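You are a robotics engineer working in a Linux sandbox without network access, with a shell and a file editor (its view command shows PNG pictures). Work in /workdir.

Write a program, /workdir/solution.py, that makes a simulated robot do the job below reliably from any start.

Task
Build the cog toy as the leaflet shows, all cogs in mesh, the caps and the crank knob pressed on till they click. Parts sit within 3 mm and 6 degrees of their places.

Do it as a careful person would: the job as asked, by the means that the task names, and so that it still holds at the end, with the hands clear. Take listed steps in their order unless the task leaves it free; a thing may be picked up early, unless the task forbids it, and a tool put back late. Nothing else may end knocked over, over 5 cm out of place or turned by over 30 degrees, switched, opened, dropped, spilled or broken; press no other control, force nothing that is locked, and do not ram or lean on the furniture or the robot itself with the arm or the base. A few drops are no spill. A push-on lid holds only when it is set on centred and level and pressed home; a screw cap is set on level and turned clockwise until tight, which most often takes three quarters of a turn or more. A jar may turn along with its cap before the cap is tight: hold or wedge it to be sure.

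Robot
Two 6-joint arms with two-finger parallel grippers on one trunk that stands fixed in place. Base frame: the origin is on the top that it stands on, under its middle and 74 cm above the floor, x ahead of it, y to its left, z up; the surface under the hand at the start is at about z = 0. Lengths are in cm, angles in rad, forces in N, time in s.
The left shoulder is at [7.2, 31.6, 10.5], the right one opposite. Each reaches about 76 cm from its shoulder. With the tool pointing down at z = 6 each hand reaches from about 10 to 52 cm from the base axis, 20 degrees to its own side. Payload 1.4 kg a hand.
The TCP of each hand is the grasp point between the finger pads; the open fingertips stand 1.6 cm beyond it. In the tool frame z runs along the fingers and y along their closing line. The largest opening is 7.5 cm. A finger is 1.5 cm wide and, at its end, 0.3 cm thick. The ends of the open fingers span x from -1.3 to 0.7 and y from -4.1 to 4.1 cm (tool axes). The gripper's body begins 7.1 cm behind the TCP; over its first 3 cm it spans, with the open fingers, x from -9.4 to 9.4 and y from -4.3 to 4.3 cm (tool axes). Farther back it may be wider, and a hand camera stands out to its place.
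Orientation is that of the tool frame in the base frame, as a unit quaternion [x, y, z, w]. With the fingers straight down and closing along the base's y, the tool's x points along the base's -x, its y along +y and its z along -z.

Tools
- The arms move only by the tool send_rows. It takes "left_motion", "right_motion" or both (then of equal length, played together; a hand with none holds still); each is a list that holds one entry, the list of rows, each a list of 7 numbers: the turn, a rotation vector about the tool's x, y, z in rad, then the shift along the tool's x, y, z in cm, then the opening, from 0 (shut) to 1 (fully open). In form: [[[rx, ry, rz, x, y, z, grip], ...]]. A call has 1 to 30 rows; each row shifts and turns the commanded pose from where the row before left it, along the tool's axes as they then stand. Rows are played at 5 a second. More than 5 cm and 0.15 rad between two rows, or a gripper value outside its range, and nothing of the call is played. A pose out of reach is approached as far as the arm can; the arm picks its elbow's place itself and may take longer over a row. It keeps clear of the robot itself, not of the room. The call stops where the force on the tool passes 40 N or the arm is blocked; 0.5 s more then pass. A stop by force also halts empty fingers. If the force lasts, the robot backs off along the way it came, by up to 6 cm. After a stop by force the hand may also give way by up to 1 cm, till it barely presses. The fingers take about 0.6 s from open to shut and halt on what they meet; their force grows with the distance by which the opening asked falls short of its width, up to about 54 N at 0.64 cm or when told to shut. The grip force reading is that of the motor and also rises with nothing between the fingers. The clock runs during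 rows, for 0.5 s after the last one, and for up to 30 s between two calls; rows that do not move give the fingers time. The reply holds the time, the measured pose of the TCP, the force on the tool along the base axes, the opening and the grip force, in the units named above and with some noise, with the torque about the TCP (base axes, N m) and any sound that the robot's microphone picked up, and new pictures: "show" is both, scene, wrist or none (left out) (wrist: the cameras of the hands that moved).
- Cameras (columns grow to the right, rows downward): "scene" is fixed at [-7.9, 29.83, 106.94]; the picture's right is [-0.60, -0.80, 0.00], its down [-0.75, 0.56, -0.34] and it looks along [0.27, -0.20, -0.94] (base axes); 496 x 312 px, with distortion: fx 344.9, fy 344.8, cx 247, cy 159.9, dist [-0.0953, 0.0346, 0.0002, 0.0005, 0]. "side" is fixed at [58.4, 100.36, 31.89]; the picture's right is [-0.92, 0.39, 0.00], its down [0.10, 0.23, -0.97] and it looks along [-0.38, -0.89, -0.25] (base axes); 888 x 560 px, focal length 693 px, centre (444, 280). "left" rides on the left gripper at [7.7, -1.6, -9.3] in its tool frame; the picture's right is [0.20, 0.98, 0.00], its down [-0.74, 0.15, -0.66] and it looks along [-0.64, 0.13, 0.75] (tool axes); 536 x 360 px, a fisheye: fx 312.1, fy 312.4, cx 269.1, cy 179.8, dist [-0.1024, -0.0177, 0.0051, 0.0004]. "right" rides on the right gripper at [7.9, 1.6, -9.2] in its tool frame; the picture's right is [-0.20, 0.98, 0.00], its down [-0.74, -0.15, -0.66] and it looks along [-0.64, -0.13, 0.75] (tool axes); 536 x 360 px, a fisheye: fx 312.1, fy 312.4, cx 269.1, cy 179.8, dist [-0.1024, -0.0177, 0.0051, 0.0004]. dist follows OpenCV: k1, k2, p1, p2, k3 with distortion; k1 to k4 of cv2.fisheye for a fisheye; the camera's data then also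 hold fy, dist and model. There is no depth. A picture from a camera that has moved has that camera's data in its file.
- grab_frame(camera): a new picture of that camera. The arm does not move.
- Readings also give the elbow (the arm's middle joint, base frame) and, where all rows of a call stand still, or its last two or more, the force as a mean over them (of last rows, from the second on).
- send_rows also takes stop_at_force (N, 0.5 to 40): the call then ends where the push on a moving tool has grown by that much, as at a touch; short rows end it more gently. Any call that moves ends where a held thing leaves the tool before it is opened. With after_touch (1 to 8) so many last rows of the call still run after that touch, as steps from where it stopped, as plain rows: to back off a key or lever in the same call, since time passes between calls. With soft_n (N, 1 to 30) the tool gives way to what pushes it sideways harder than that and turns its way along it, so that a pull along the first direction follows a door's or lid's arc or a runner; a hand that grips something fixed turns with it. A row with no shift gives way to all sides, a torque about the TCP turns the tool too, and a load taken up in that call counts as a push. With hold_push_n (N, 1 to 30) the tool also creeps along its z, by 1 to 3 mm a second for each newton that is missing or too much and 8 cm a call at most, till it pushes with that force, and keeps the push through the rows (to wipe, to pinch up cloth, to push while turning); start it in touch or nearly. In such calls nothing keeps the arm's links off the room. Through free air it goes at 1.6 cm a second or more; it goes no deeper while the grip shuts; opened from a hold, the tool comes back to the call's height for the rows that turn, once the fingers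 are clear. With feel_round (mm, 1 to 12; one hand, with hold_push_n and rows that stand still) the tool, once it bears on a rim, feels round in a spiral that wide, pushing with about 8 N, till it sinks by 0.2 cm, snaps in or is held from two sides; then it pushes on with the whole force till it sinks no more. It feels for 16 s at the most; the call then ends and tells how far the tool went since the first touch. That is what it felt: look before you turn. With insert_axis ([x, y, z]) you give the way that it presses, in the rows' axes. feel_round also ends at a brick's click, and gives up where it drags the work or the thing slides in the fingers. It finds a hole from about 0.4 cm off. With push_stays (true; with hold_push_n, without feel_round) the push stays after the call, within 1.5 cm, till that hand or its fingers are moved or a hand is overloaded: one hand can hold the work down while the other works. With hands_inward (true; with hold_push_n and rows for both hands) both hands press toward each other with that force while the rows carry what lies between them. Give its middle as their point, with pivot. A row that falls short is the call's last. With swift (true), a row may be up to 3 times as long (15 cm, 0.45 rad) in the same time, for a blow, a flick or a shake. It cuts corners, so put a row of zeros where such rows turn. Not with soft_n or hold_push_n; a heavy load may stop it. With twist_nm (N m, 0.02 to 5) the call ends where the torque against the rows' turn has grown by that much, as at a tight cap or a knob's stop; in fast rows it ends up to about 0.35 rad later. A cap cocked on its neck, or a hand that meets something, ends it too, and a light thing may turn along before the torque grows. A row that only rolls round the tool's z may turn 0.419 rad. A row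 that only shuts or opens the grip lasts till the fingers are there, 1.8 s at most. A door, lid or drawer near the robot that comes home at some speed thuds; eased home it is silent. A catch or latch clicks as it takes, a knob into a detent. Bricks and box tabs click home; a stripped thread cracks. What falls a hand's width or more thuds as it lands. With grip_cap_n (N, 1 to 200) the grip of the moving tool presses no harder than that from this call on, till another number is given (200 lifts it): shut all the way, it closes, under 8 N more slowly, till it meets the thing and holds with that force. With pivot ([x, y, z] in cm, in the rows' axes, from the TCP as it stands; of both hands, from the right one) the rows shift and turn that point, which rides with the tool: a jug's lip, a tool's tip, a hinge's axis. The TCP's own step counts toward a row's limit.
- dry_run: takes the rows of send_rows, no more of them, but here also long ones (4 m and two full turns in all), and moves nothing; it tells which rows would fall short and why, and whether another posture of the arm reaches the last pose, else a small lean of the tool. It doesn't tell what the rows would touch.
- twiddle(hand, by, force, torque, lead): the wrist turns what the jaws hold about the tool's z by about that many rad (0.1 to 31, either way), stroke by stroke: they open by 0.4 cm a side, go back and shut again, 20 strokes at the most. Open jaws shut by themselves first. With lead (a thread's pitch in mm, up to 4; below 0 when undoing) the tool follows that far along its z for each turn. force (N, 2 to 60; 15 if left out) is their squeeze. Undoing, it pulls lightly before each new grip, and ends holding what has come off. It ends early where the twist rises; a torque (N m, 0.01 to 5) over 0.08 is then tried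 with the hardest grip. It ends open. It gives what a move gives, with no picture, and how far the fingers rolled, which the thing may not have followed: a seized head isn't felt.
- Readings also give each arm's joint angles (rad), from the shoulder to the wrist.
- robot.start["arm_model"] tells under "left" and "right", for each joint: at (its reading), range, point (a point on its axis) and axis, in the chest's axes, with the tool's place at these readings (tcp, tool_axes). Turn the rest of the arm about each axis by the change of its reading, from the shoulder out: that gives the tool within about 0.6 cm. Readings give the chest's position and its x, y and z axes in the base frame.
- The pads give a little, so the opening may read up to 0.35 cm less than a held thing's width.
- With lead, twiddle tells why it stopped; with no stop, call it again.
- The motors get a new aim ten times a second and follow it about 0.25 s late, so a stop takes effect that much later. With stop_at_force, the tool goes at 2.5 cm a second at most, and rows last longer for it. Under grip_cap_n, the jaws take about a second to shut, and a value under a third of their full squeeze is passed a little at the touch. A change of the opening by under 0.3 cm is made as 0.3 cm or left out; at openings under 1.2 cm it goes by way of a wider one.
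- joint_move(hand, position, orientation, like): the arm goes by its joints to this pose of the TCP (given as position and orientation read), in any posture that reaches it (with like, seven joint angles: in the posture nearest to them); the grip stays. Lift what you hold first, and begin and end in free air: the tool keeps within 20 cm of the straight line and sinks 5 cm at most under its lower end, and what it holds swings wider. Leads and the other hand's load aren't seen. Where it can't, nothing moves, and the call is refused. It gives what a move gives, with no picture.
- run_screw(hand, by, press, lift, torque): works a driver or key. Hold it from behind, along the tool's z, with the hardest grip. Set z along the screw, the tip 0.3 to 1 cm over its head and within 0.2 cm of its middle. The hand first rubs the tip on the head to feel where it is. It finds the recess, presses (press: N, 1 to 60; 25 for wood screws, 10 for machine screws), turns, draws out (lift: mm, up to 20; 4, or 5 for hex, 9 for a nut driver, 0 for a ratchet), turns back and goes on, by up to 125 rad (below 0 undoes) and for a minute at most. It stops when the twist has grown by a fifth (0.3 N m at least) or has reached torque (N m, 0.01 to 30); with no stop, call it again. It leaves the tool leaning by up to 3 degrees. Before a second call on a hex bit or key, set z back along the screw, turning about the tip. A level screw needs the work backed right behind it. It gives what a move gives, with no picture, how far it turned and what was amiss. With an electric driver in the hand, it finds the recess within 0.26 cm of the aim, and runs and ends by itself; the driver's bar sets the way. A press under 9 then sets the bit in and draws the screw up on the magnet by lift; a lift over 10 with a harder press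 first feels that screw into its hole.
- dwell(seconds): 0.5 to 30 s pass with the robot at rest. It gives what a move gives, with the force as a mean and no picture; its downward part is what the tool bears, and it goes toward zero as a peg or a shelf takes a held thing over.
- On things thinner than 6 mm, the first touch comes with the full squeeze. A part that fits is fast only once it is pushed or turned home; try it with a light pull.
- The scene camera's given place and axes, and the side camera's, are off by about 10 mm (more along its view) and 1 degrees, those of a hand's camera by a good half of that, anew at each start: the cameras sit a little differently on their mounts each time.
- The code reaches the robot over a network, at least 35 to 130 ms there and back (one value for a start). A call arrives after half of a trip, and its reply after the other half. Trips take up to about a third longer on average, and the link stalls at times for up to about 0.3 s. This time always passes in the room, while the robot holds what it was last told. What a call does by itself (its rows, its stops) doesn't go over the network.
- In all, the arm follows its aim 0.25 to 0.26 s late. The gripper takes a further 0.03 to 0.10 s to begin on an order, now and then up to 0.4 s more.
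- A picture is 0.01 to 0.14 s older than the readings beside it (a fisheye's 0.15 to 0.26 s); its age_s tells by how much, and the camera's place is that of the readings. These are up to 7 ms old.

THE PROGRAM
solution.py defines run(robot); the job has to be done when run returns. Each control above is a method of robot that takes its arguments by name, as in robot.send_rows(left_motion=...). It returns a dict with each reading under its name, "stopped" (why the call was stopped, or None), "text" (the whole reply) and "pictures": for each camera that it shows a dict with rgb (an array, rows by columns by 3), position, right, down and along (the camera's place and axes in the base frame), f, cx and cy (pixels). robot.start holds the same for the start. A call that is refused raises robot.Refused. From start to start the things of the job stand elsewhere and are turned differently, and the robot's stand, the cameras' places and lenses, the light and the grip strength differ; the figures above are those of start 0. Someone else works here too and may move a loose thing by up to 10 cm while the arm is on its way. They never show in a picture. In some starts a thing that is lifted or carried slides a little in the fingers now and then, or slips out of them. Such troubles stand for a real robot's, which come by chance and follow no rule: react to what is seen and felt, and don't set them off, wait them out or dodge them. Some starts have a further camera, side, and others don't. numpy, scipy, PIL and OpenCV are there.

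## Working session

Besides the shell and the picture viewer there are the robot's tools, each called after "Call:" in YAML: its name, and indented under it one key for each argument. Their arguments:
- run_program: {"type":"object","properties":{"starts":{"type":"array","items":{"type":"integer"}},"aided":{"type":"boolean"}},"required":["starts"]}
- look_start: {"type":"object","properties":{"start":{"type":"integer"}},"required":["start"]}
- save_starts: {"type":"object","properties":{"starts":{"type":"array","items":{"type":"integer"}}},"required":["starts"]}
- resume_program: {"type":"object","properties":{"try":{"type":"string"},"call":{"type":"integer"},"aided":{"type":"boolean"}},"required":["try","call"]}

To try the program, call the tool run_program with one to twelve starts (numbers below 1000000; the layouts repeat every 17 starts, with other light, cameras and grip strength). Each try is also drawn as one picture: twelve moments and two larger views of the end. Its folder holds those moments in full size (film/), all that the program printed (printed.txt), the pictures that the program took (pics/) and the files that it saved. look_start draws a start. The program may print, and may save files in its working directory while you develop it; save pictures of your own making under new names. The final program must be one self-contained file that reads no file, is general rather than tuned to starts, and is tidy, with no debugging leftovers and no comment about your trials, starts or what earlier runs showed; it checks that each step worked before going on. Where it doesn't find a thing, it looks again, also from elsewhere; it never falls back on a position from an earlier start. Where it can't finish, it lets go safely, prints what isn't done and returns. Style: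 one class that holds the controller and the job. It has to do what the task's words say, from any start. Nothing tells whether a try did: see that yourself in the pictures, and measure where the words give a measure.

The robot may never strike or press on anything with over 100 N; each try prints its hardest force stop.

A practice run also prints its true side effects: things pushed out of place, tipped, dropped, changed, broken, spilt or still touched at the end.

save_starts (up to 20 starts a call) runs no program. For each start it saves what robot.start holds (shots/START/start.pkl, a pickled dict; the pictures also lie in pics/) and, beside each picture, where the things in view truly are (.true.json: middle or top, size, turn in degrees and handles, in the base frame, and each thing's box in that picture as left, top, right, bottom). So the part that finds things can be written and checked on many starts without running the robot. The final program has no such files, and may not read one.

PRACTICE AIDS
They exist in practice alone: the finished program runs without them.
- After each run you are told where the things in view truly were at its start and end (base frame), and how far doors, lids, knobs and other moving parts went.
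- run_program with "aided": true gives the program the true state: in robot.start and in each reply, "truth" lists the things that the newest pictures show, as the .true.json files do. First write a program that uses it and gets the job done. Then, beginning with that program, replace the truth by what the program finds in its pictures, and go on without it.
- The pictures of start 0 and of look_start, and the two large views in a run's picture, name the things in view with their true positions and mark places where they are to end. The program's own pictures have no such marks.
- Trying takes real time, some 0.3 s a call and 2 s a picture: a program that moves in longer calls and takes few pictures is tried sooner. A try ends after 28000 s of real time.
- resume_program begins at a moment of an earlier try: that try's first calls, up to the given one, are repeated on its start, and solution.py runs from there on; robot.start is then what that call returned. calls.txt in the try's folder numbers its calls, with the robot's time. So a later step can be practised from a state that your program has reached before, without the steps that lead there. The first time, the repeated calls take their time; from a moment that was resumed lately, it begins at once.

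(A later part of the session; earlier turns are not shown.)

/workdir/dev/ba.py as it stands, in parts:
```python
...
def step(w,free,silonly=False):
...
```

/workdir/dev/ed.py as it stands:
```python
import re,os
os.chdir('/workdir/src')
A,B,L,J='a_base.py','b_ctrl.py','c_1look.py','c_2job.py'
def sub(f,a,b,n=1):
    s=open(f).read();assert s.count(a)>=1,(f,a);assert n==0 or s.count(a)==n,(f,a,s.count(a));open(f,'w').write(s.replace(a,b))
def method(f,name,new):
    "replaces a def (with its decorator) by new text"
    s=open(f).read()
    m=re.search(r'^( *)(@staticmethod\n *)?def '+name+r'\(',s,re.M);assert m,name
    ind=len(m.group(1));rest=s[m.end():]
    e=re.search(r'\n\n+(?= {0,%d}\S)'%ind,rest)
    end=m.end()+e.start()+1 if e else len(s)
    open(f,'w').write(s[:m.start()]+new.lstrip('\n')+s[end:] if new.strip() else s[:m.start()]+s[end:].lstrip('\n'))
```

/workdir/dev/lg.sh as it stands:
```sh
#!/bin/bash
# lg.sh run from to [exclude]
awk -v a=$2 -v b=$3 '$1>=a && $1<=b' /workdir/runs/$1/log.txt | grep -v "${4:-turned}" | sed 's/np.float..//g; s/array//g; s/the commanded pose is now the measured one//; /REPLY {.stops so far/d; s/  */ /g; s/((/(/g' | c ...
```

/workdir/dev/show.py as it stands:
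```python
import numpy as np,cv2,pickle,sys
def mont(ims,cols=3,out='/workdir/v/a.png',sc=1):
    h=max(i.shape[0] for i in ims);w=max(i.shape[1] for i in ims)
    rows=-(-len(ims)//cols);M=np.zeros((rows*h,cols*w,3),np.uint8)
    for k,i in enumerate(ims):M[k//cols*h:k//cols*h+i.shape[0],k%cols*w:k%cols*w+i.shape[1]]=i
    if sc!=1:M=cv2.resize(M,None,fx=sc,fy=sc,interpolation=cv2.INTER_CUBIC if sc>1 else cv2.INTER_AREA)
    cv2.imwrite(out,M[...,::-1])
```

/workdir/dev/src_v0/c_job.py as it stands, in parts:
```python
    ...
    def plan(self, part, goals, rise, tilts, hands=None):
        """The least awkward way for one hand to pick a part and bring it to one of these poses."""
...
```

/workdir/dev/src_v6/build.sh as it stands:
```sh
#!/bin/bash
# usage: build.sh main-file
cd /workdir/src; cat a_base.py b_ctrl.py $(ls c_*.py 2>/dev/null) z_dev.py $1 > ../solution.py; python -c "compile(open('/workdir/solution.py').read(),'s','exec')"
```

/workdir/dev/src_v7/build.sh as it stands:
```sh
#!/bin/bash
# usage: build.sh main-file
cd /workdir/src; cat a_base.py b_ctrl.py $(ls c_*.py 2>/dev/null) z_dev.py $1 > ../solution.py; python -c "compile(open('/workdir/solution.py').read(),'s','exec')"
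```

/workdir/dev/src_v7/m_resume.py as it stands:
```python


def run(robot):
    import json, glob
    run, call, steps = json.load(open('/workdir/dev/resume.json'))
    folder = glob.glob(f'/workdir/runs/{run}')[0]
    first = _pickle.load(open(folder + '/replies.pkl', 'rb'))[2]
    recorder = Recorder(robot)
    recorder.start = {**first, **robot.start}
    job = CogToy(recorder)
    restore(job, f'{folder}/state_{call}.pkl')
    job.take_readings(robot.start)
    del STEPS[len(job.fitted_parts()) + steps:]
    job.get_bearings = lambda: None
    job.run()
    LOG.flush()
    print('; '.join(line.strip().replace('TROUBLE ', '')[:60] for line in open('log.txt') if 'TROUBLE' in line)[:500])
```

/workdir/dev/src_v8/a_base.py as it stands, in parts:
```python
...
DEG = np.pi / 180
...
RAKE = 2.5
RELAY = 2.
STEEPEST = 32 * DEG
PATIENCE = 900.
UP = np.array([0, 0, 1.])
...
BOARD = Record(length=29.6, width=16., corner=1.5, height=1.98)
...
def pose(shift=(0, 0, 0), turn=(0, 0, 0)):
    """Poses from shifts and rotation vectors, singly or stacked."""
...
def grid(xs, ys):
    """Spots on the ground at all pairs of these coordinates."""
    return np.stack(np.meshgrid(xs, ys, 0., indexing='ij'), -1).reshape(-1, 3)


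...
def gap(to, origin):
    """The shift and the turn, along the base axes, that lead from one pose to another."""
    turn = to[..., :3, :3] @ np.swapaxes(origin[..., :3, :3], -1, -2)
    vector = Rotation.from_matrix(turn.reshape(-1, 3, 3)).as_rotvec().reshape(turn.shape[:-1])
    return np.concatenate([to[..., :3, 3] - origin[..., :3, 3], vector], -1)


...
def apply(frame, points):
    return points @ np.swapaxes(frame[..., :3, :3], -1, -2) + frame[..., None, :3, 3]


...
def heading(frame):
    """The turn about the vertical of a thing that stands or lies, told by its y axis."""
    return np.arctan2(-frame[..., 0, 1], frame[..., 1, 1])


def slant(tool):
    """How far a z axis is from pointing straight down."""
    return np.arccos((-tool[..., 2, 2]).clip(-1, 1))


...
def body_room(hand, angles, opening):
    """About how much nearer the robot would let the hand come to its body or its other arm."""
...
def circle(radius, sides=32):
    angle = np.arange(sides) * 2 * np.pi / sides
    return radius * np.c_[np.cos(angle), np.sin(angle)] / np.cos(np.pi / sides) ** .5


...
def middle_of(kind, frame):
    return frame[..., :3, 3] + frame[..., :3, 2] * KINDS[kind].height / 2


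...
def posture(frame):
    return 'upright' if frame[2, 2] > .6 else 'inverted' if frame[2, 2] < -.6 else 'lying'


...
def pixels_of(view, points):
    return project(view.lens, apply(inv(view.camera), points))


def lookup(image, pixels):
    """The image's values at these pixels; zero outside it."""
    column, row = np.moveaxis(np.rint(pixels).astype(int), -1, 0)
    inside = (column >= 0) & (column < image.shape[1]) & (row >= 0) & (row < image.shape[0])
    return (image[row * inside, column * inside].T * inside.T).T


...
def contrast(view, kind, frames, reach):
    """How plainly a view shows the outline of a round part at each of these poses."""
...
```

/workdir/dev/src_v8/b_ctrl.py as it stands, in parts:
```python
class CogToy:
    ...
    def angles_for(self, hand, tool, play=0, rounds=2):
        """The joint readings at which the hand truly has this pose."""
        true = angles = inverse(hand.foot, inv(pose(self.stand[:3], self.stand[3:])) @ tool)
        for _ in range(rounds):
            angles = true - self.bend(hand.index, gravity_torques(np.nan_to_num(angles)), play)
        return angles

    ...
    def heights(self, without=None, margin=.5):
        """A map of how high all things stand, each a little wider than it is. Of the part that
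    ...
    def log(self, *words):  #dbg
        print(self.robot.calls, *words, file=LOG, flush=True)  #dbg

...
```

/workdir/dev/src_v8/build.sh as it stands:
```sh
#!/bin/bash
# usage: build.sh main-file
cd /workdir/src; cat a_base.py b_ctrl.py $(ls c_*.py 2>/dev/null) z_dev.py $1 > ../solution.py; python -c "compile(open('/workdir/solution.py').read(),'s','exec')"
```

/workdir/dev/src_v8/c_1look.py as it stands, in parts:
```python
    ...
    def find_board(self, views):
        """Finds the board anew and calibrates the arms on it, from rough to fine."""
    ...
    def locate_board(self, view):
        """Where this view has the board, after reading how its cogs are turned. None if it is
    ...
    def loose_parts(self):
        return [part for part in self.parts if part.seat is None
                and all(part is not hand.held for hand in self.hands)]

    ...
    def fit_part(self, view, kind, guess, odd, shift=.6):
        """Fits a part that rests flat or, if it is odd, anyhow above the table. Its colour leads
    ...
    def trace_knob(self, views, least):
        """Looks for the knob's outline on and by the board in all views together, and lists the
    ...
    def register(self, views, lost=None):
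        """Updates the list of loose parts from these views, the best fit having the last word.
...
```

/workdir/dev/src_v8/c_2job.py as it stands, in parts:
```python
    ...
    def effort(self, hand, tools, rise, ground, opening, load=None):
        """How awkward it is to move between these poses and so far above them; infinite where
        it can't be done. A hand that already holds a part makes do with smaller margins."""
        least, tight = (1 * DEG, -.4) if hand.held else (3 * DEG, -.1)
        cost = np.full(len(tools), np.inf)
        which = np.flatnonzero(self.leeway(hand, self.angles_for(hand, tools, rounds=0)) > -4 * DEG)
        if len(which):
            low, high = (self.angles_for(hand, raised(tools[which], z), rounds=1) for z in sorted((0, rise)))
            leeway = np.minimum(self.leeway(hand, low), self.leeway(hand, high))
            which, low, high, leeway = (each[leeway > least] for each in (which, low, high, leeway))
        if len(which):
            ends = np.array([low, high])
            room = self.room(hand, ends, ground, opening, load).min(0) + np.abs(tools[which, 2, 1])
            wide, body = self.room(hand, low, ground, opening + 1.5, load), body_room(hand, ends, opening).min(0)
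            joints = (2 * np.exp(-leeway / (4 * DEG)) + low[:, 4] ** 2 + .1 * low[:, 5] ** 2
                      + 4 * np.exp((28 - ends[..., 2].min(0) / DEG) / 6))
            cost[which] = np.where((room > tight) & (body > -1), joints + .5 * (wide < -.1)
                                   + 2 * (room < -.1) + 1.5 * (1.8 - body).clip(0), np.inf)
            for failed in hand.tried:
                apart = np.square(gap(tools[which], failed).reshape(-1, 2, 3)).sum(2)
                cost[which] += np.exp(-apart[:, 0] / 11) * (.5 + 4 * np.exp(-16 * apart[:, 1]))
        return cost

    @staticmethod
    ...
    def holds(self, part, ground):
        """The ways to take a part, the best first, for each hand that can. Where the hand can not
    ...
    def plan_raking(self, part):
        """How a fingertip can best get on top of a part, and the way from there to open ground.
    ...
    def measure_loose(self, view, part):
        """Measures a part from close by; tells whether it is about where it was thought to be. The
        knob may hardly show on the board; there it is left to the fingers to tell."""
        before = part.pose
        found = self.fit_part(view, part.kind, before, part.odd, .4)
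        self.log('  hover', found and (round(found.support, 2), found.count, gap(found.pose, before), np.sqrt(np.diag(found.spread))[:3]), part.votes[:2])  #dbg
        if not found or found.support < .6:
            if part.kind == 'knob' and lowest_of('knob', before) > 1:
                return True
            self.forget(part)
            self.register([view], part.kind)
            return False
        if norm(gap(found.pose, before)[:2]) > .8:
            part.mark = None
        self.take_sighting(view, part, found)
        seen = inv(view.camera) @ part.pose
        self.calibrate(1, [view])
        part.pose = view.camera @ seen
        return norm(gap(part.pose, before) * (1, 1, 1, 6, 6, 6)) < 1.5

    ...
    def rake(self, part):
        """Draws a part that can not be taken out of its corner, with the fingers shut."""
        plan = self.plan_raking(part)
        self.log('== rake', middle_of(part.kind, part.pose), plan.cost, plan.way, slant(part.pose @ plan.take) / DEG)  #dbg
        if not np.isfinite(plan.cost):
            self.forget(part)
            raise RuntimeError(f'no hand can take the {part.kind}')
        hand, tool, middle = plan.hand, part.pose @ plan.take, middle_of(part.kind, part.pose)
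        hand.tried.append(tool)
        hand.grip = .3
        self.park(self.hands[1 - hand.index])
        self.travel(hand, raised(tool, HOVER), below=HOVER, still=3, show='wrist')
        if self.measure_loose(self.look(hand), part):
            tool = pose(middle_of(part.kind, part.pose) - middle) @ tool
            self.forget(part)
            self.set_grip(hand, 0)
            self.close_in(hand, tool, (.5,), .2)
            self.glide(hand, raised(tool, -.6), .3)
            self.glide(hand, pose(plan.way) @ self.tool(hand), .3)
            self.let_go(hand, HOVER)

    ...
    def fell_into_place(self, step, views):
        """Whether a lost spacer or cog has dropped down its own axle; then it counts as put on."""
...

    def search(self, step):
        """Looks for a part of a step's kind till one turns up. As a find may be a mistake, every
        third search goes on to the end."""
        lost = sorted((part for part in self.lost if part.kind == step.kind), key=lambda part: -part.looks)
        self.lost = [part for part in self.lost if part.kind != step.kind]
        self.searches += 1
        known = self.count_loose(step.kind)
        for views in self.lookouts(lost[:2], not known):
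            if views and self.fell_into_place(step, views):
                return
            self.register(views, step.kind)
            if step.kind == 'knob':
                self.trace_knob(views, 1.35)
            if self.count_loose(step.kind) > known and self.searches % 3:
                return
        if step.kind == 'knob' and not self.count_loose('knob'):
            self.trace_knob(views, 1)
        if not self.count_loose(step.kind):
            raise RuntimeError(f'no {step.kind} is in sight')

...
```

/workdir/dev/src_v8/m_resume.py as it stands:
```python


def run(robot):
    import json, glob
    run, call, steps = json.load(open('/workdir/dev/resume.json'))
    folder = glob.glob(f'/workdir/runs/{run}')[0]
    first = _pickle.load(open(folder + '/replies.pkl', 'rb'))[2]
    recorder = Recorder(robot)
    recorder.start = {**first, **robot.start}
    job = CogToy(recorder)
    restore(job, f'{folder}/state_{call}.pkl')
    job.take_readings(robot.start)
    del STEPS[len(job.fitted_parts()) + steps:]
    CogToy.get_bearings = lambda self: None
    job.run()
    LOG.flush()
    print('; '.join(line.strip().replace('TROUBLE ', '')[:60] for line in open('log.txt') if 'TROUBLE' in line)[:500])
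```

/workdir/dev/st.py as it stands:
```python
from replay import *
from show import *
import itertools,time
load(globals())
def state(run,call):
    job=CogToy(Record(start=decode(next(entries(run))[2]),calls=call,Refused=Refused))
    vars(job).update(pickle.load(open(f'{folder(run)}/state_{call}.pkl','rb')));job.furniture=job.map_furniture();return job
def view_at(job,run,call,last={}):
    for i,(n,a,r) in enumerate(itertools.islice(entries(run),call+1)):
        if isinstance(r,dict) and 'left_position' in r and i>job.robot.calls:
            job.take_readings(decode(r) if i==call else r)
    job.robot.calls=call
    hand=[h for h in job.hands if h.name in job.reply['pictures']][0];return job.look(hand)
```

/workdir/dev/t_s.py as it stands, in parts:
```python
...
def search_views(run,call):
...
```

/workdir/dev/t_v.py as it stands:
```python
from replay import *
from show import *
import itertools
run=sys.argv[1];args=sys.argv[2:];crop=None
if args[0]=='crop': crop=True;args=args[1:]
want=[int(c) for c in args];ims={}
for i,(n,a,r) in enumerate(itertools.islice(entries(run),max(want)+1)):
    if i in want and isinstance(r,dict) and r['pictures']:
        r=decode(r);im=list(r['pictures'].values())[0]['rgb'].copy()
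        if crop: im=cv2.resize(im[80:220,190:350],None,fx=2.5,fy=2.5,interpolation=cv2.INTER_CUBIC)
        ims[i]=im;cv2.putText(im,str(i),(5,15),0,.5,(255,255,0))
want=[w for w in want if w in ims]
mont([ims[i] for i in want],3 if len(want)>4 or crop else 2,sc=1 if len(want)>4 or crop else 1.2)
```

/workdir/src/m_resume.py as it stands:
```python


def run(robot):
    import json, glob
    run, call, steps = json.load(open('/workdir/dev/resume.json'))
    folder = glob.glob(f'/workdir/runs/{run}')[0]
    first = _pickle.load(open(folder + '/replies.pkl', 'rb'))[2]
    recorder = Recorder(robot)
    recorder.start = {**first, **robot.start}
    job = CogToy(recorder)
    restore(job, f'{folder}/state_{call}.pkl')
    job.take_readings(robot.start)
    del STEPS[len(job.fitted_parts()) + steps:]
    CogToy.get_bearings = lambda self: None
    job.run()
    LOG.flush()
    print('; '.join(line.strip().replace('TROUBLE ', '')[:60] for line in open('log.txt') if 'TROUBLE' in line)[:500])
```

```bash
cd /workdir; python - <<'E'
import sys;sys.path.insert(0,'/workdir/dev')
from ed import *
sub(J,"""            for failed in hand.tried:
                apart = np.square(gap(tools[which], failed).reshape(-1, 2, 3)).sum(2)
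                cost[which] += np.exp(-apart[:, 0] / 11) * (.5 + 4 * np.exp(-16 * apart[:, 1]))
        return cost
""","""            cost[which] += self.setbacks(hand, tools[which])
        return cost

    @staticmethod
    def setbacks(hand, tools):
        \"\"\"The cost of what the hand has tried in vain near these poses: SETBACK for each time at the
        very same one.\"\"\"
        cost = np.zeros(len(tools))
        for failed in hand.tried:
            shift, turn = np.square(gap(tools, failed).reshape(-1, 2, 3)).sum(2).T
            cost += SETBACK * np.exp(-shift / 11) * (.11 + .89 * np.exp(-16 * turn))
        return cost
""")
sub(A,"RELAY = 2.\n","RELAY = 2.\nSETBACK = 4.5\n")
sub(J,"""        if not np.isfinite(plan.cost):
            if held:
                raise RuntimeError(f'there is nowhere to put the {step.kind}')
            self.rake(part)
            return
""","""        if held and not np.isfinite(plan.cost):
            raise RuntimeError(f'there is nowhere to put the {step.kind}')
        if not held and (not np.isfinite(plan.cost)
                         or self.setbacks(plan.hand, part.pose @ plan.take[None]) > 2 * SETBACK):
            self.rake(part)
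            return
""")
sub(J,"""            self.register([view], part.kind)
            return False
""","""            self.register([view], part.kind)
            raise RuntimeError(f'the {part.kind} was not where it had been')
""")
E
cat > dev/t_tmp.py <<'E'
from st import *
import sys
job=state('036_start11',383)
part=[p for p in job.loose_parts() if p.kind=='cap'][0]
print(part.pose)
g=job.heights(without=part)
for o in job.holds(part,g):
    tools=part.pose@o.takes
    print(o.hand.name,o.width,o.cost,slant(tools)/DEG,heading(tools)/DEG,body_room(o.hand,job.angles_for(o.hand,tools),o.openings[0]))
r=job.plan_raking(part);t=part.pose@r.take
print(r.cost,r.hand.name,r.way,slant(t)/DEG,body_room(r.hand,job.angles_for(r.hand,t),2))
E
cd dev; python t_tmp.py 2>&1 | tail -20
```

```text
[[  0.    -0.77  -0.63  12.82]
 [  0.    -0.63   0.77 -28.63]
 [ -1.    -0.     0.     0.98]
 [  0.     0.     0.     1.  ]]
right 2.08 [8.04] [18.04] [-33.43] [-0.97]
3.721184992380633 right [2.51 0.   0.  ] 17.999999999999968 -0.1367816599573204
```

```bash
cd /workdir; echo '["036_start11", 383, 2]' > dev/resume.json; src/build.sh m_resume.py; dev/lg.sh 036_start1 470 560 "turned\|dry\|glide\|travel\|trace" 170 | head -60; python dev/t_end.py 036
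```

```text
488 seat [0. 0. 0. 0. 0. 1. 1. 0. 1. 1. 1.] [0. 0. 0. 0. 0. 0.09 0.09 0. 0.09 0.06 0.09]
488 new knob [25.62 -5.57 7.48] lying
488 seen [25.62 -5.57 7.48] lying False 0.81 0.76
488 seen [25.72 -5.28 7.53] lying False 0.88 0.83
498 seat [0. 0.84 0.44 0. 0.84] [0. 0.03 0. 0. 0.03]
498 == knob 0 free ([25.91, -7.27, 7.53]), 'lying', (13.5)) left [12.28 9. 0.13] open 7.5 lean 0.0 tilts 44 38
502 hover (0.55), 38, ([-0.24, -0.27, 0.02, -0. , -0. , -0.13]), ([0.02, 0.16, 0.06])) [ 0. -0.16]
505 gripped 1.96
509 TROUBLE the knob is stuck
509 == knob 0 free ([27.54, -7.12, 7.48]), 'lying', (50.9)) right [26.77 12.5 0.9 ] open 3.4 lean 0.26 tilts 25 25
514 hover (0.37), 78, ([ 0.87, 0.79, -0.06, -0. , -0. , 0.02]), ([0.01, 0.06, 0.07])) [ 0. -0.16]
517 gripped 0.0
518 TROUBLE the fingers missed the knob
519 == knob 0 free ([24.94, -5.88, 6.3 ]), 'lying', (12.5)) right [ 32.68 -44.82 0.17] open 7.5 lean 0.0 tilts 21 54
523 hover (0.48), 45, ([ 0.65, -0.23, 0.01, -0.03, -0.04, 0.08]), ([0.04, 0.03, 0.19])) [ 0. -1.6]
526 gripped 0.0
527 TROUBLE the fingers missed the knob
528 == search knob
534 seat [1. 1. 1.] [0.28 0. 0.34]
542 seat [1. 1. 1. 0. 0.84 0.41 0. ] [0.28 0. 0.34 0. 0.09 0. 0. ]
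548 seat [1. 0.94 1. ] [0.16 0. 0.19]
556 seat [1. 0.94 1. 0. 0.84 0.44 0. ] [0.16 0. 0.19 0. 0.12 0. 0. ]
```

Call:
resume_program:
  try: "036_start11"
  call: 383
  aided: true

```text
start 11: the program ran to its end; ended at 890 s after 367 calls; force stops 0; side effects: none; picture: runs/037_start11/film.png
truly, at the start (base frame, cm): cog board middle [27.3, -11.8, 3.7], turned -93.0 degrees; red cog middle [38.1, -36.4, 1.1], turned 75.0 degrees; tall spacer middle [45.1, -17.7, 1.2], turned -79.0 degrees; yellow cog middle [31.1, 14.2, 1.4], turned 177.0 degrees; short spacer middle [50.8, 4.2, 0.5], turned 148.0 degrees; green cog middle [17.6, -44.8, 1.1], turned -165.0 degrees; short spacer middle [24.7, 31.4, 0.5], turned 125.0 degrees; blue cog middle [15.2, 21.1, 1.1], turned -103.0 degrees; short spacer middle [39.7, -51.1, 0.5], turned -178.0 degrees; purple cog middle [54.2, -38.5, 1.1], turned -47.0 degrees; short spacer middle [47.1, -50.6, 0.5], turned 37.0 degrees; axle cap middle [45.9, -6.0, 0.8], turned -36.0 degrees; axle cap middle [40.0, -12.2, 0.8], turned -12.0 degrees; axle cap middle [48.8, 14.0, 0.8], turned 37.0 degrees; axle cap middle [14.8, -29.7, 0.8], turned 72.0 degrees; axle cap middle [24.9, -44.2, 0.8], turned -57.0 degrees
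truly, at the end (base frame, cm): cog board middle [22.1, -6.1, 3.7], turned -95.0 degrees; red cog middle [23.8, 2.7, 5.5], turned -90.0 degrees; tall spacer middle [23.7, 2.6, 3.2], turned 35.0 degrees; yellow cog middle [20.7, -2.7, 4.3], turned -158.0 degrees; short spacer middle [23.9, -16.2, 2.5], turned -128.0 degrees; green cog middle [24.9, -6.9, 4.0], turned -50.0 degrees; short spacer middle [21.4, -11.2, 2.5], turned 150.0 degrees; blue cog middle [21.3, -11.3, 4.0], turned 89.0 degrees; short spacer middle [20.7, -2.6, 2.5], turned -80.0 degrees; purple cog middle [23.8, -16.3, 4.0], turned 133.0 degrees; short spacer middle [25.0, -7.0, 2.5], turned 27.0 degrees; axle cap middle [24.9, -7.0, 5.9], turned -101.0 degrees; axle cap middle [23.8, 2.6, 7.4], turned 57.0 degrees; axle cap middle [21.3, -11.2, 5.9], turned -14.0 degrees; axle cap middle [23.8, -16.2, 5.9], turned -112.0 degrees; axle cap middle [20.7, -2.6, 6.4], turned 57.0 degrees
The cog toy is built.
17 there is no clear way; 32 there is no clear way; 47 there is no clear way; 62 there is no clear way; 76 there is no clear way; 225 there is no clear way; 240 there is no clear way; 276 the cap was not where it had been; 332 the knob slipped out of the fingers
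```

View /workdir/v/a.png

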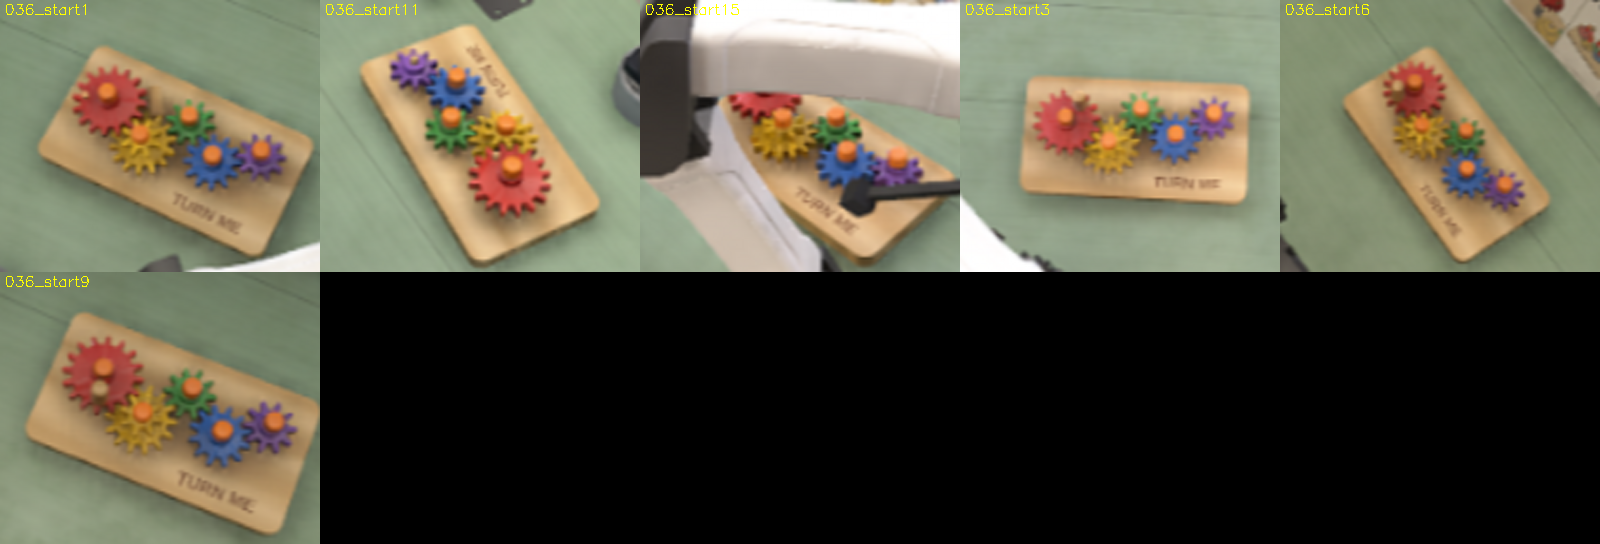

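```bash
cd /workdir; dev/lg.sh 037_start11 0 400 "turned\|dry\|glide\|travel\|trace\|seen\|seat\| board 0\|held 0" 150 | head -60; python dev/t_v.py 036_start1 502 514 523 530 532 534
```

```text
0 == cap 4 free ([ 12.82, -28.63, 0.98]), 'lying', (57.1)) right [ 19.12 -41.15 1.04] open 3.7 lean 0.0 tilts 18 18
17 TROUBLE there is no clear way
17 == cap 4 free ([ 12.82, -28.63, 0.98]), 'lying', (58.7)) right [ 19.12 -41.15 1.04] open 3.7 lean -0.26 tilts 23 23
32 TROUBLE there is no clear way
32 == cap 4 free ([ 12.82, -28.63, 0.98]), 'lying', (62.4)) right [ 19.12 -41.15 1.04] open 3.7 lean 0.0 tilts 18 18
47 TROUBLE there is no clear way
47 == cap 4 free ([ 12.82, -28.63, 0.98]), 'lying', (64.0)) right [ 19.12 -41.15 1.04] open 3.7 lean -0.26 tilts 23 23
62 TROUBLE there is no clear way
62 == cap 4 free ([ 12.82, -28.63, 0.98]), 'lying', (67.7)) right [ 19.12 -41.15 1.04] open 3.7 lean 0.0 tilts 18 18
62 == rake [ 12.35 -28.05 0.98] 3.7321534144767536 [2.51 0. 0. ] 37.0925629376616
76 TROUBLE there is no clear way
76 == cap 4 free ([ 12.82, -28.63, 0.98]), 'lying', (67.7)) right [ 19.12 -41.15 1.04] open 3.7 lean 0.0 tilts 18 18
76 == rake [ 12.35 -28.05 0.98] 5.136548539495257 [2.51 0. 0. ] 48.5049124476518
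79 hover (0.97), 38, ([ 0.17, -0.22, -0.03, 0. , 0. , -0.01]), ([0.01, 0.11, 0.06])) [ 0. -0.89]
86 == search cap
214 new cap [ 12.34 -25.24 0.75] upright
214 == cap 4 free ([ 12.55, -24.95, 1.5 ]), 'inverted', (93.3)) right [ 15. -48. 1.5] open 3.7 lean -0.0 tilts 10 10
225 TROUBLE there is no clear way
225 == cap 4 free ([ 12.55, -24.95, 1.5 ]), 'inverted', (94.0)) right [ 15. -48. 1.5] open 3.7 lean -0.0 tilts 10 10
240 TROUBLE there is no clear way
240 == cap 4 free ([ 12.55, -24.95, 1.5 ]), 'inverted', (94.6)) right [ 15. -48. 1.5] open 3.7 lean -0.0 tilts 10 10
244 hover (0.86), 73, ([-0.07, -0.37, 0.02, -0. , -0. , -0. ]), ([0.02, 0.01, 0.07])) [ 0. -1.15]
247 gripped 1.94
248 == cap 4 held ([ 12.53, -25.33, 4.86]), 'inverted', (88.3)) right [ 15. -48. 1.5] open 1.9 lean -0.01 tilts 11 10
254 == cap 4 free ([ 15. , -48.4, 1.5]), 'inverted', (53.5)) right [28.13 32.36 1.33] open 3.7 lean 0.0 tilts 25 61
258 hover (0.85), 71, ([ 0.13, 0.23, -0.03, 0. , -0. , 0. ]), ([0.01, 0.01, 0.07])) [ 0. -1.7]
261 gripped 1.97
262 == cap 4 held ([ 14.92, -47.96, 4.52]), 'inverted', (52.6)) right [28.13 32.36 1.33] open 2.0 lean 0.01 tilts 26 61
270 == cap 4 free ([28.14, 32.32, 1.04]), 'lying', (8.3)) left [ 38.85 -17.74 0.42] open 3.7 lean 0.0 tilts 25 41
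276 hover (0.31), 72, ([-0.07, 0.04, 0. , 0. , -0. , -0.01]), ([0.02, 0.02, 0.08])) [ 0. -1.7]
276 new cap [25.14 34.24 0.98] lying
276 TROUBLE the cap was not where it had been
276 == cap 4 free ([24.75, 33.61, 0.98]), 'lying', (9.7)) left [ 38.85 -17.74 0.42] open 3.7 lean -0.0 tilts 25 41
278 hover (0.76), 72, ([ 0.08, -0.04, 0.01, -0. , -0. , 0.05]), ([0.01, 0.01, 0.07])) [0. 0.]
281 gripped 1.97
282 == cap 4 held ([24.79, 33.56, 3.99]), 'lying', (7.5)) left [ 38.85 -17.74 0.42] open 2.0 lean 0.01 tilts 25 41
289 == cap 4 free ([ 39.32, -18.15, 0. ]), 'upright', (0.0)) right board open 3.7 lean 0.0 tilts 0 0
294 hover (1.0), 38, ([ 0.16, -0.79, -0.02, -0. , -0. , -0. ]), ([0.05, 0.01, 0.08])) [0. 0.]
297 gripped 1.97
298 == cap 4 held ([ 39.25, -18.84, 3.02]), 'upright', (0.0)) right board open 2.0 lean -0.0 tilts 1 0
305 REPLY {'heard': 'snap'} opening 1.97
309 == knob 0 free ([ 25.87, -66.39, 0.87]), 'lying', (7.1)) right [ 24. -33.28 0.13] open 3.4 lean -0.0 tilts 44 38
311 hover (1.0), 48, ([ 0.11, -0.14, -0.04, 0. , -0. , 0. ]), ([0.03, 0.12, 0.05])) [ 0. -0.89]
314 gripped 1.63
315 == knob 0 held ([ 25.69, -66.35, 3.65]), 'lying', (4.6)) right [ 24. -33.28 0.13] open 1.6 lean -0.01 tilts 43 38
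321 == knob 0 free ([ 24.06, -32.99, 0. ]), 'upright', (0.2)) right board open 3.4 lean 0.0 tilts 0 0
324 hover (1.0), 48, ([ 0.17, -0.24, -0.05, 0. , -0. , -0. ]), ([0.04, 0.02, 0.08])) [ 0. -1.67]
327 gripped 1.66
328 == knob 0 held ([ 23.94, -33.31, 3.19]), 'upright', (0.2)) right board open 1.7 lean -0.01 tilts 1 0
330 REPLY {'stopped': 'stopped in row 7 (right hand): the held thing left the tool; '} opening 0.0
332 TROUBLE the knob slipped out of the fingers
332 == search knob
339 new knob [ 28.52 -26.38 1.97] upright
339 == knob 0 free ([ 28.64, -26.33, -0.05]), 'upright', (0.7)) right board open 3.4 lean 0.0 tilts 0 0
342 hover (0.96), 48, ([-0. , -0.01, -0.03, -0. , 0. , -0. ]), ([0.04, 0.01, 0.08])) [ 0. -1.52]
345 gripped 1.66
348 pin [-0.57 -0.57 0. ] 4.87729902744123
350 pin [-1.19 -1.19 0. ] 4.879573842393376
353 pin [-1.7 -1.7 0. ] 4.811129473540723
353 == knob 0 held ([22.68, 2.52, 11.51]), 'upright', (0.7)) right board open 1.7 lean -0.01 tilts 0 0
```

View /workdir/v/a.png

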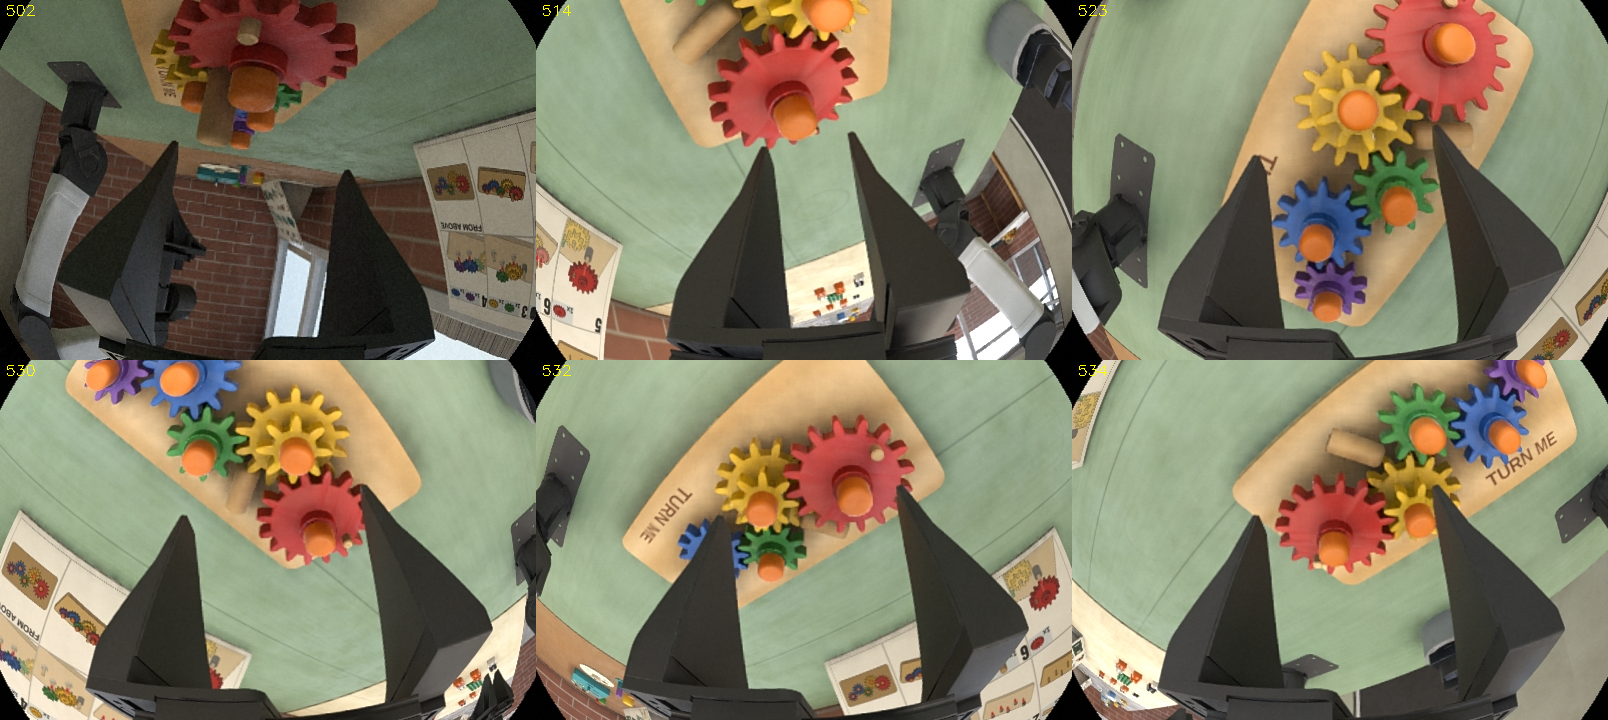

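```bash
cd /workdir; dev/lg.sh 036_start1 502 545 "turned\|dry\|travel" 170 | head -50; cat dev/t_out4.py; cat dev/t_s.py | head -30
```

```text
502 hover (0.55), 38, ([-0.24, -0.27, 0.02, -0. , -0. , -0.13]), ([0.02, 0.16, 0.06])) [ 0. -0.16]
503 glide [ 0.14 -0.19 -2.56] miss [ 0.12 -0.09 0.35] [-0.29 -0.31 -0.12] F [-0.2, 0.3, -0.3]
504 glide [-0.12 0.09 -1.15] miss [-0.02 -0.15 -0. ] [-0.2 -0.01 0.03] F [0.5, -0.1, 0.3]
505 gripped 1.96
506 glide [0. 0. 3.5] miss [ 0.04 0.6 -2.21] [3.16 0.26 0.51] F [-0.5, -1.2, -5.4]
507 glide [-0.04 -0.6 -1.29] miss [-0.26 0.8 0.14] [1.89 0.03 0.54] F [-0.9, 0.1, -0.6]
509 glide [0. 0. 3.5] miss [ 0.16 -0.39 0.69] [-1.81 -0.69 0.11] F [-1.6, 0.7, -0.9]
509 TROUBLE the knob is stuck
509 == knob 0 free ([27.54, -7.12, 7.48]), 'lying', (50.9)) right [26.77 12.5 0.9 ] open 3.4 lean 0.26 tilts 25 25
514 hover (0.37), 78, ([ 0.87, 0.79, -0.06, -0. , -0. , 0.02]), ([0.01, 0.06, 0.07])) [ 0. -0.16]
515 glide [ 0.05 0.26 -2.54] miss [0.07 0.16 0.23] [ 0.26 -0.47 -0.19] F [0.7, -0.7, 0.1]
516 glide [-0.07 -0.16 -1.03] miss [ 0.05 0.03 -0.05] [-0.12 0.02 0.3 ] F [-0.7, -0.4, 0.4]
517 gripped 0.0
518 TROUBLE the fingers missed the knob
519 glide [0. 0. 2.] miss [ 0.11 0.06 -0.46] [0.06 0.06 0.24] F [0.1, -0.5, -0.1]
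519 == knob 0 free ([24.94, -5.88, 6.3 ]), 'lying', (12.5)) right [ 32.68 -44.82 0.17] open 7.5 lean 0.0 tilts 21 54
523 hover (0.48), 45, ([ 0.65, -0.23, 0.01, -0.03, -0.04, 0.08]), ([0.04, 0.03, 0.19])) [ 0. -1.6]
524 glide [ 0.2 -0.24 -2.7 ] miss [0.03 0.08 0.24] [ 0.15 -0. -0.1 ] F [-0.5, 0.3, 0.6]
525 glide [-0.03 -0.08 -1.04] miss [ 0.03 -0.01 -0.08] [ 0.04 0.08 -0.25] F [0.3, 0.0, -0.7]
526 gripped 0.0
527 TROUBLE the fingers missed the knob
528 glide [0. 0. 2.] miss [-0.09 -0.07 -0.23] [-0.18 0.31 -0.01] F [-1.0, -0.2, -0.6]
528 == search knob
534 seat [1. 1. 1.] [0.28 0. 0.34]
534 trace [29.83 -8.11 3.98] upright 0.783004901120718 1.2262696239448148
534 trace [32.23 -8.09 2.88] lying 0.7079979596929681 1.2328314600782524
534 trace [ 20.29 -15.98 2.88] lying 0.6889756884413247 1.2834679450827127
534 trace [30.72 -6.6 2.88] lying 0.663277548671259 1.206737202525629
534 trace [ 20.31 -18.98 2.88] lying 0.6427324440656087 1.1269846286950491
542 seat [1. 1. 1. 0. 0.84 0.41 0. ] [0.28 0. 0.34 0. 0.09 0. 0. ]
542 trace [31.02 -6.9 2.88] lying 0.7248137936656032 1.2308330879275355
542 trace [ 21.77 -13.86 2.88] lying 0.6831511419683852 1.1632325809866346
542 trace [29.83 -8.11 3.98] upright 0.6741984758176347 1.1791550192632219
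542 trace [ 20.59 -16.27 2.88] lying 0.662510812218424 1.171467602188822
542 trace [ 21.51 -18.37 2.88] lying 0.6359799717450079 1.0788929973626074
from t_s import *
for arg in sys.argv[1:]:
    run,call,a,b=arg.split(':');job,views,tr=search_views(run,int(call));views=views[int(a):int(b) or None]
    out=[];job.log=lambda *w: w[0].strip()=='trace' and out.append((round(w[4],2),round(w[3],2),w[1].round(1).tolist()))
    t=time.time();job.register(views,'knob');bl=[(middle_of(p.kind,p.pose).round(1).tolist(),posture(p.pose),p.odd) for p in job.loose_parts()];job.trace_knob(views,0)
    print(arg,'blobs',bl,'trace',*[f'{a:.2f}({b:.2f}){c}' for a,b,c in sorted(out)[::-1][:3]],round(time.time()-t))
"t_s.py run call: replays the search that starts at this call's checkpoint on its recorded views"
from st import *
def search_views(run,call):
    job=state(run,call)
    nxt=min(c for c in (int(f.split('_')[-1][:-4]) for f in glob.glob(folder(run)+'/state_*.pkl')) if c>call)
    views,truth=[],{}
    for i,(n,a,r) in enumerate(itertools.islice(entries(run),nxt+1)):
        if i>call and isinstance(r,dict) and 'left_position' in r:
            job.take_readings(decode(r))
            for h in job.hands:
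                if h.name in r['pictures']: v=job.look(h);v.call=i;views.append(v)
            for t in r.get('truth') or []: truth[t['name'],tuple(np.round(t['centre']))]=t
    return job,views,list(truth.values())
if __name__=='__main__':
  for arg in sys.argv[1:]:
    run,call=arg.split(':');call=int(call)
    job,views,tr=search_views(run,call);step=STEPS[len(job.fitted_parts())]
    job.log=lambda *w: print('   ',*w)
    print(arg,step.kind,[v.call for v in views],'truth',[t['centre'] for t in tr if step.kind.split()[-1] in t['name']])
    t=time.time();views=views[:7]
    if not job.fell_into_place(step,views): job.register(views,step.kind)
    else: print('    IN PLACE')
    print('    time',round(time.time()-t,1))
```

```bash
cd /workdir; python - <<'E'
import sys;sys.path.insert(0,'/workdir/dev')
from ed import *
sub(J,"""    def search(self, step):""","""    def follow_board(self, views):
        \"\"\"Brings the board's place up to date, if some of these views show much of it from close by.\"\"\"
        top = apply(self.board.pose, grid(np.arange(-14, 15, 2), np.arange(-7, 8, 2)) + BOARD.height * UP)
        shares = [(lookup(view.clear, pixels_of(view, top)) & (norm(top - view.camera[:3, 3], axis=1) < 32)).mean()
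                  for view in views]
        good = [views[index] for index in np.argsort(shares)[::-1][:3] if shares[index] > .45]
        self.log('  follow', np.array(shares))  #dbg
        if all(self.locate_board(view) is None for view in good) and len(good) > 1:
            with suppress(RuntimeError):
                self.find_board(views)

    def search(self, step):""")
sub(J,"""            if views and self.fell_into_place(step, views):
""","""            self.follow_board(views)
            if views and self.fell_into_place(step, views):
""")
E
cat > dev/t_out5.py <<'E'
from t_s import *
for arg in sys.argv[1:]:
    run,call,a,b=arg.split(':');job,views,tr=search_views(run,int(call));views=views[int(a):int(b) or None]
    out=[];job.log=lambda *w: out.append((round(w[4],2),round(w[3],2),w[1].round(1).tolist())) if w[0].strip()=='trace' else w[0].strip() in('follow','board') and print('   ',*w[:4])
    b0=job.board.pose.copy();t=time.time();job.follow_board(views);print('    moved',gap(job.board.pose,b0),round(time.time()-t))
    job.register(views,'knob');bl=[(middle_of(p.kind,p.pose).round(1).tolist(),posture(p.pose),p.odd) for p in job.loose_parts()];job.trace_knob(views,0)
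    print(arg,'blobs',bl,'trace',*[f'{a:.2f}({b:.2f}){c}' for a,b,c in sorted(out)[::-1][:3]],round(time.time()-t))
E
cd dev; python t_out5.py 036_start1:528:0:3 036_start1:528:0:7 2>&1 | tail -20
```

```text
      follow [0.68 0.67 0.82]
      board 0.85 932 [-0.1   1.13 -0.02  0.   -0.   -0.  ]
    moved [-0.15  1.13  0.    0.    0.   -0.  ] 0
036_start1:528:0:3 blobs [] trace 1.32(0.70)[20.4, -16.3, 2.9] 1.27(0.78)[30.9, -7.0, 2.9] 1.17(0.72)[32.4, -9.4, 2.9] 2
      follow [0.68 0.67 0.82 0.87 0.69 0.69 0.88]
      board 0.83 872 [-0.08  1.13 -0.02  0.    0.    0.  ]
    moved [-0.06  1.12  0.    0.    0.    0.  ] 0
036_start1:528:0:7 blobs [] trace 1.24(0.74)[31.0, -7.0, 2.9] 1.16(0.69)[21.1, -16.1, 2.9] 1.16(0.66)[22.3, -13.6, 2.9] 5
```

```bash
cd /workdir/dev; cat > t_tmp.py <<'E'
from t_s import *
job,views,tr=search_views('036_start1',528);views=views[:7]
job.log=lambda *w:None
job.follow_board(views)
job.trace_knob(views,0)
k=[p for p in job.loose_parts() if p.kind=='knob'][0];print(middle_of('knob',k.pose),k.pose[:3,2])
ims=[]
for v in views:
    f=job.fit_part(v,'knob',k.pose,False,.15);g=job.fit_part(v,'knob',k.pose,True,.3)
    print(v.call,contrast(v,'knob',k.pose[None],.22),f and (round(f.support,2),f.count),g and (round(g.support,2),g.count,middle_of('knob',g.pose),g.pose[:3,2]))
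    c=pixels_of(v,middle_of('knob',k.pose)[None])[0]
    im=cv2.resize(cv2.getRectSubPix(v.rgb,(90,90),tuple(map(float,c))),None,fx=4,fy=4,interpolation=cv2.INTER_CUBIC).clip(0,255).astype(np.uint8)
    if f:
        for p,a in zip(f.pixels,f.agree): cv2.circle(im,tuple(np.int32((p-c+45)*4)),2,(0,255,0) if a>.5 else (0,0,255),-1)
    ims.append(im)
mont(ims,4)
E
python t_tmp.py 2>&1 | tail -20
```

```text
[30.97 -6.98  2.88] [-0.83 -0.56 -0.  ]
530 [0.86] (np.float32(0.47), 48) (np.float32(0.63), 46, array([30.89, -6.75,  2.84]), array([-0.88, -0.45, -0.15]))
532 [0.56] (np.float32(0.43), 38) (np.float32(0.53), 40, array([31.03, -7.09,  3.07]), array([-0.77, -0.59,  0.22]))
534 [0.78] (np.float32(0.63), 45) (np.float32(0.83), 83, array([30.04, -7.09,  2.73]), array([-0.88, -0.47, -0.01]))
536 [0.86] (np.float32(0.53), 43) (np.float32(0.51), 39, array([31.05, -6.95,  2.73]), array([-0.66, -0.75, -0.03]))
538 [0.56] (np.float32(0.77), 22) None
540 [0.72] (np.float32(0.61), 46) (np.float32(0.71), 41, array([30.35, -7.34,  2.66]), array([-0.81, -0.58,  0.08]))
542 [0.82] (np.float32(0.69), 39) (np.float32(0.64), 42, array([31.09, -6.83,  2.47]), array([-0.74, -0.67, -0.03]))
```

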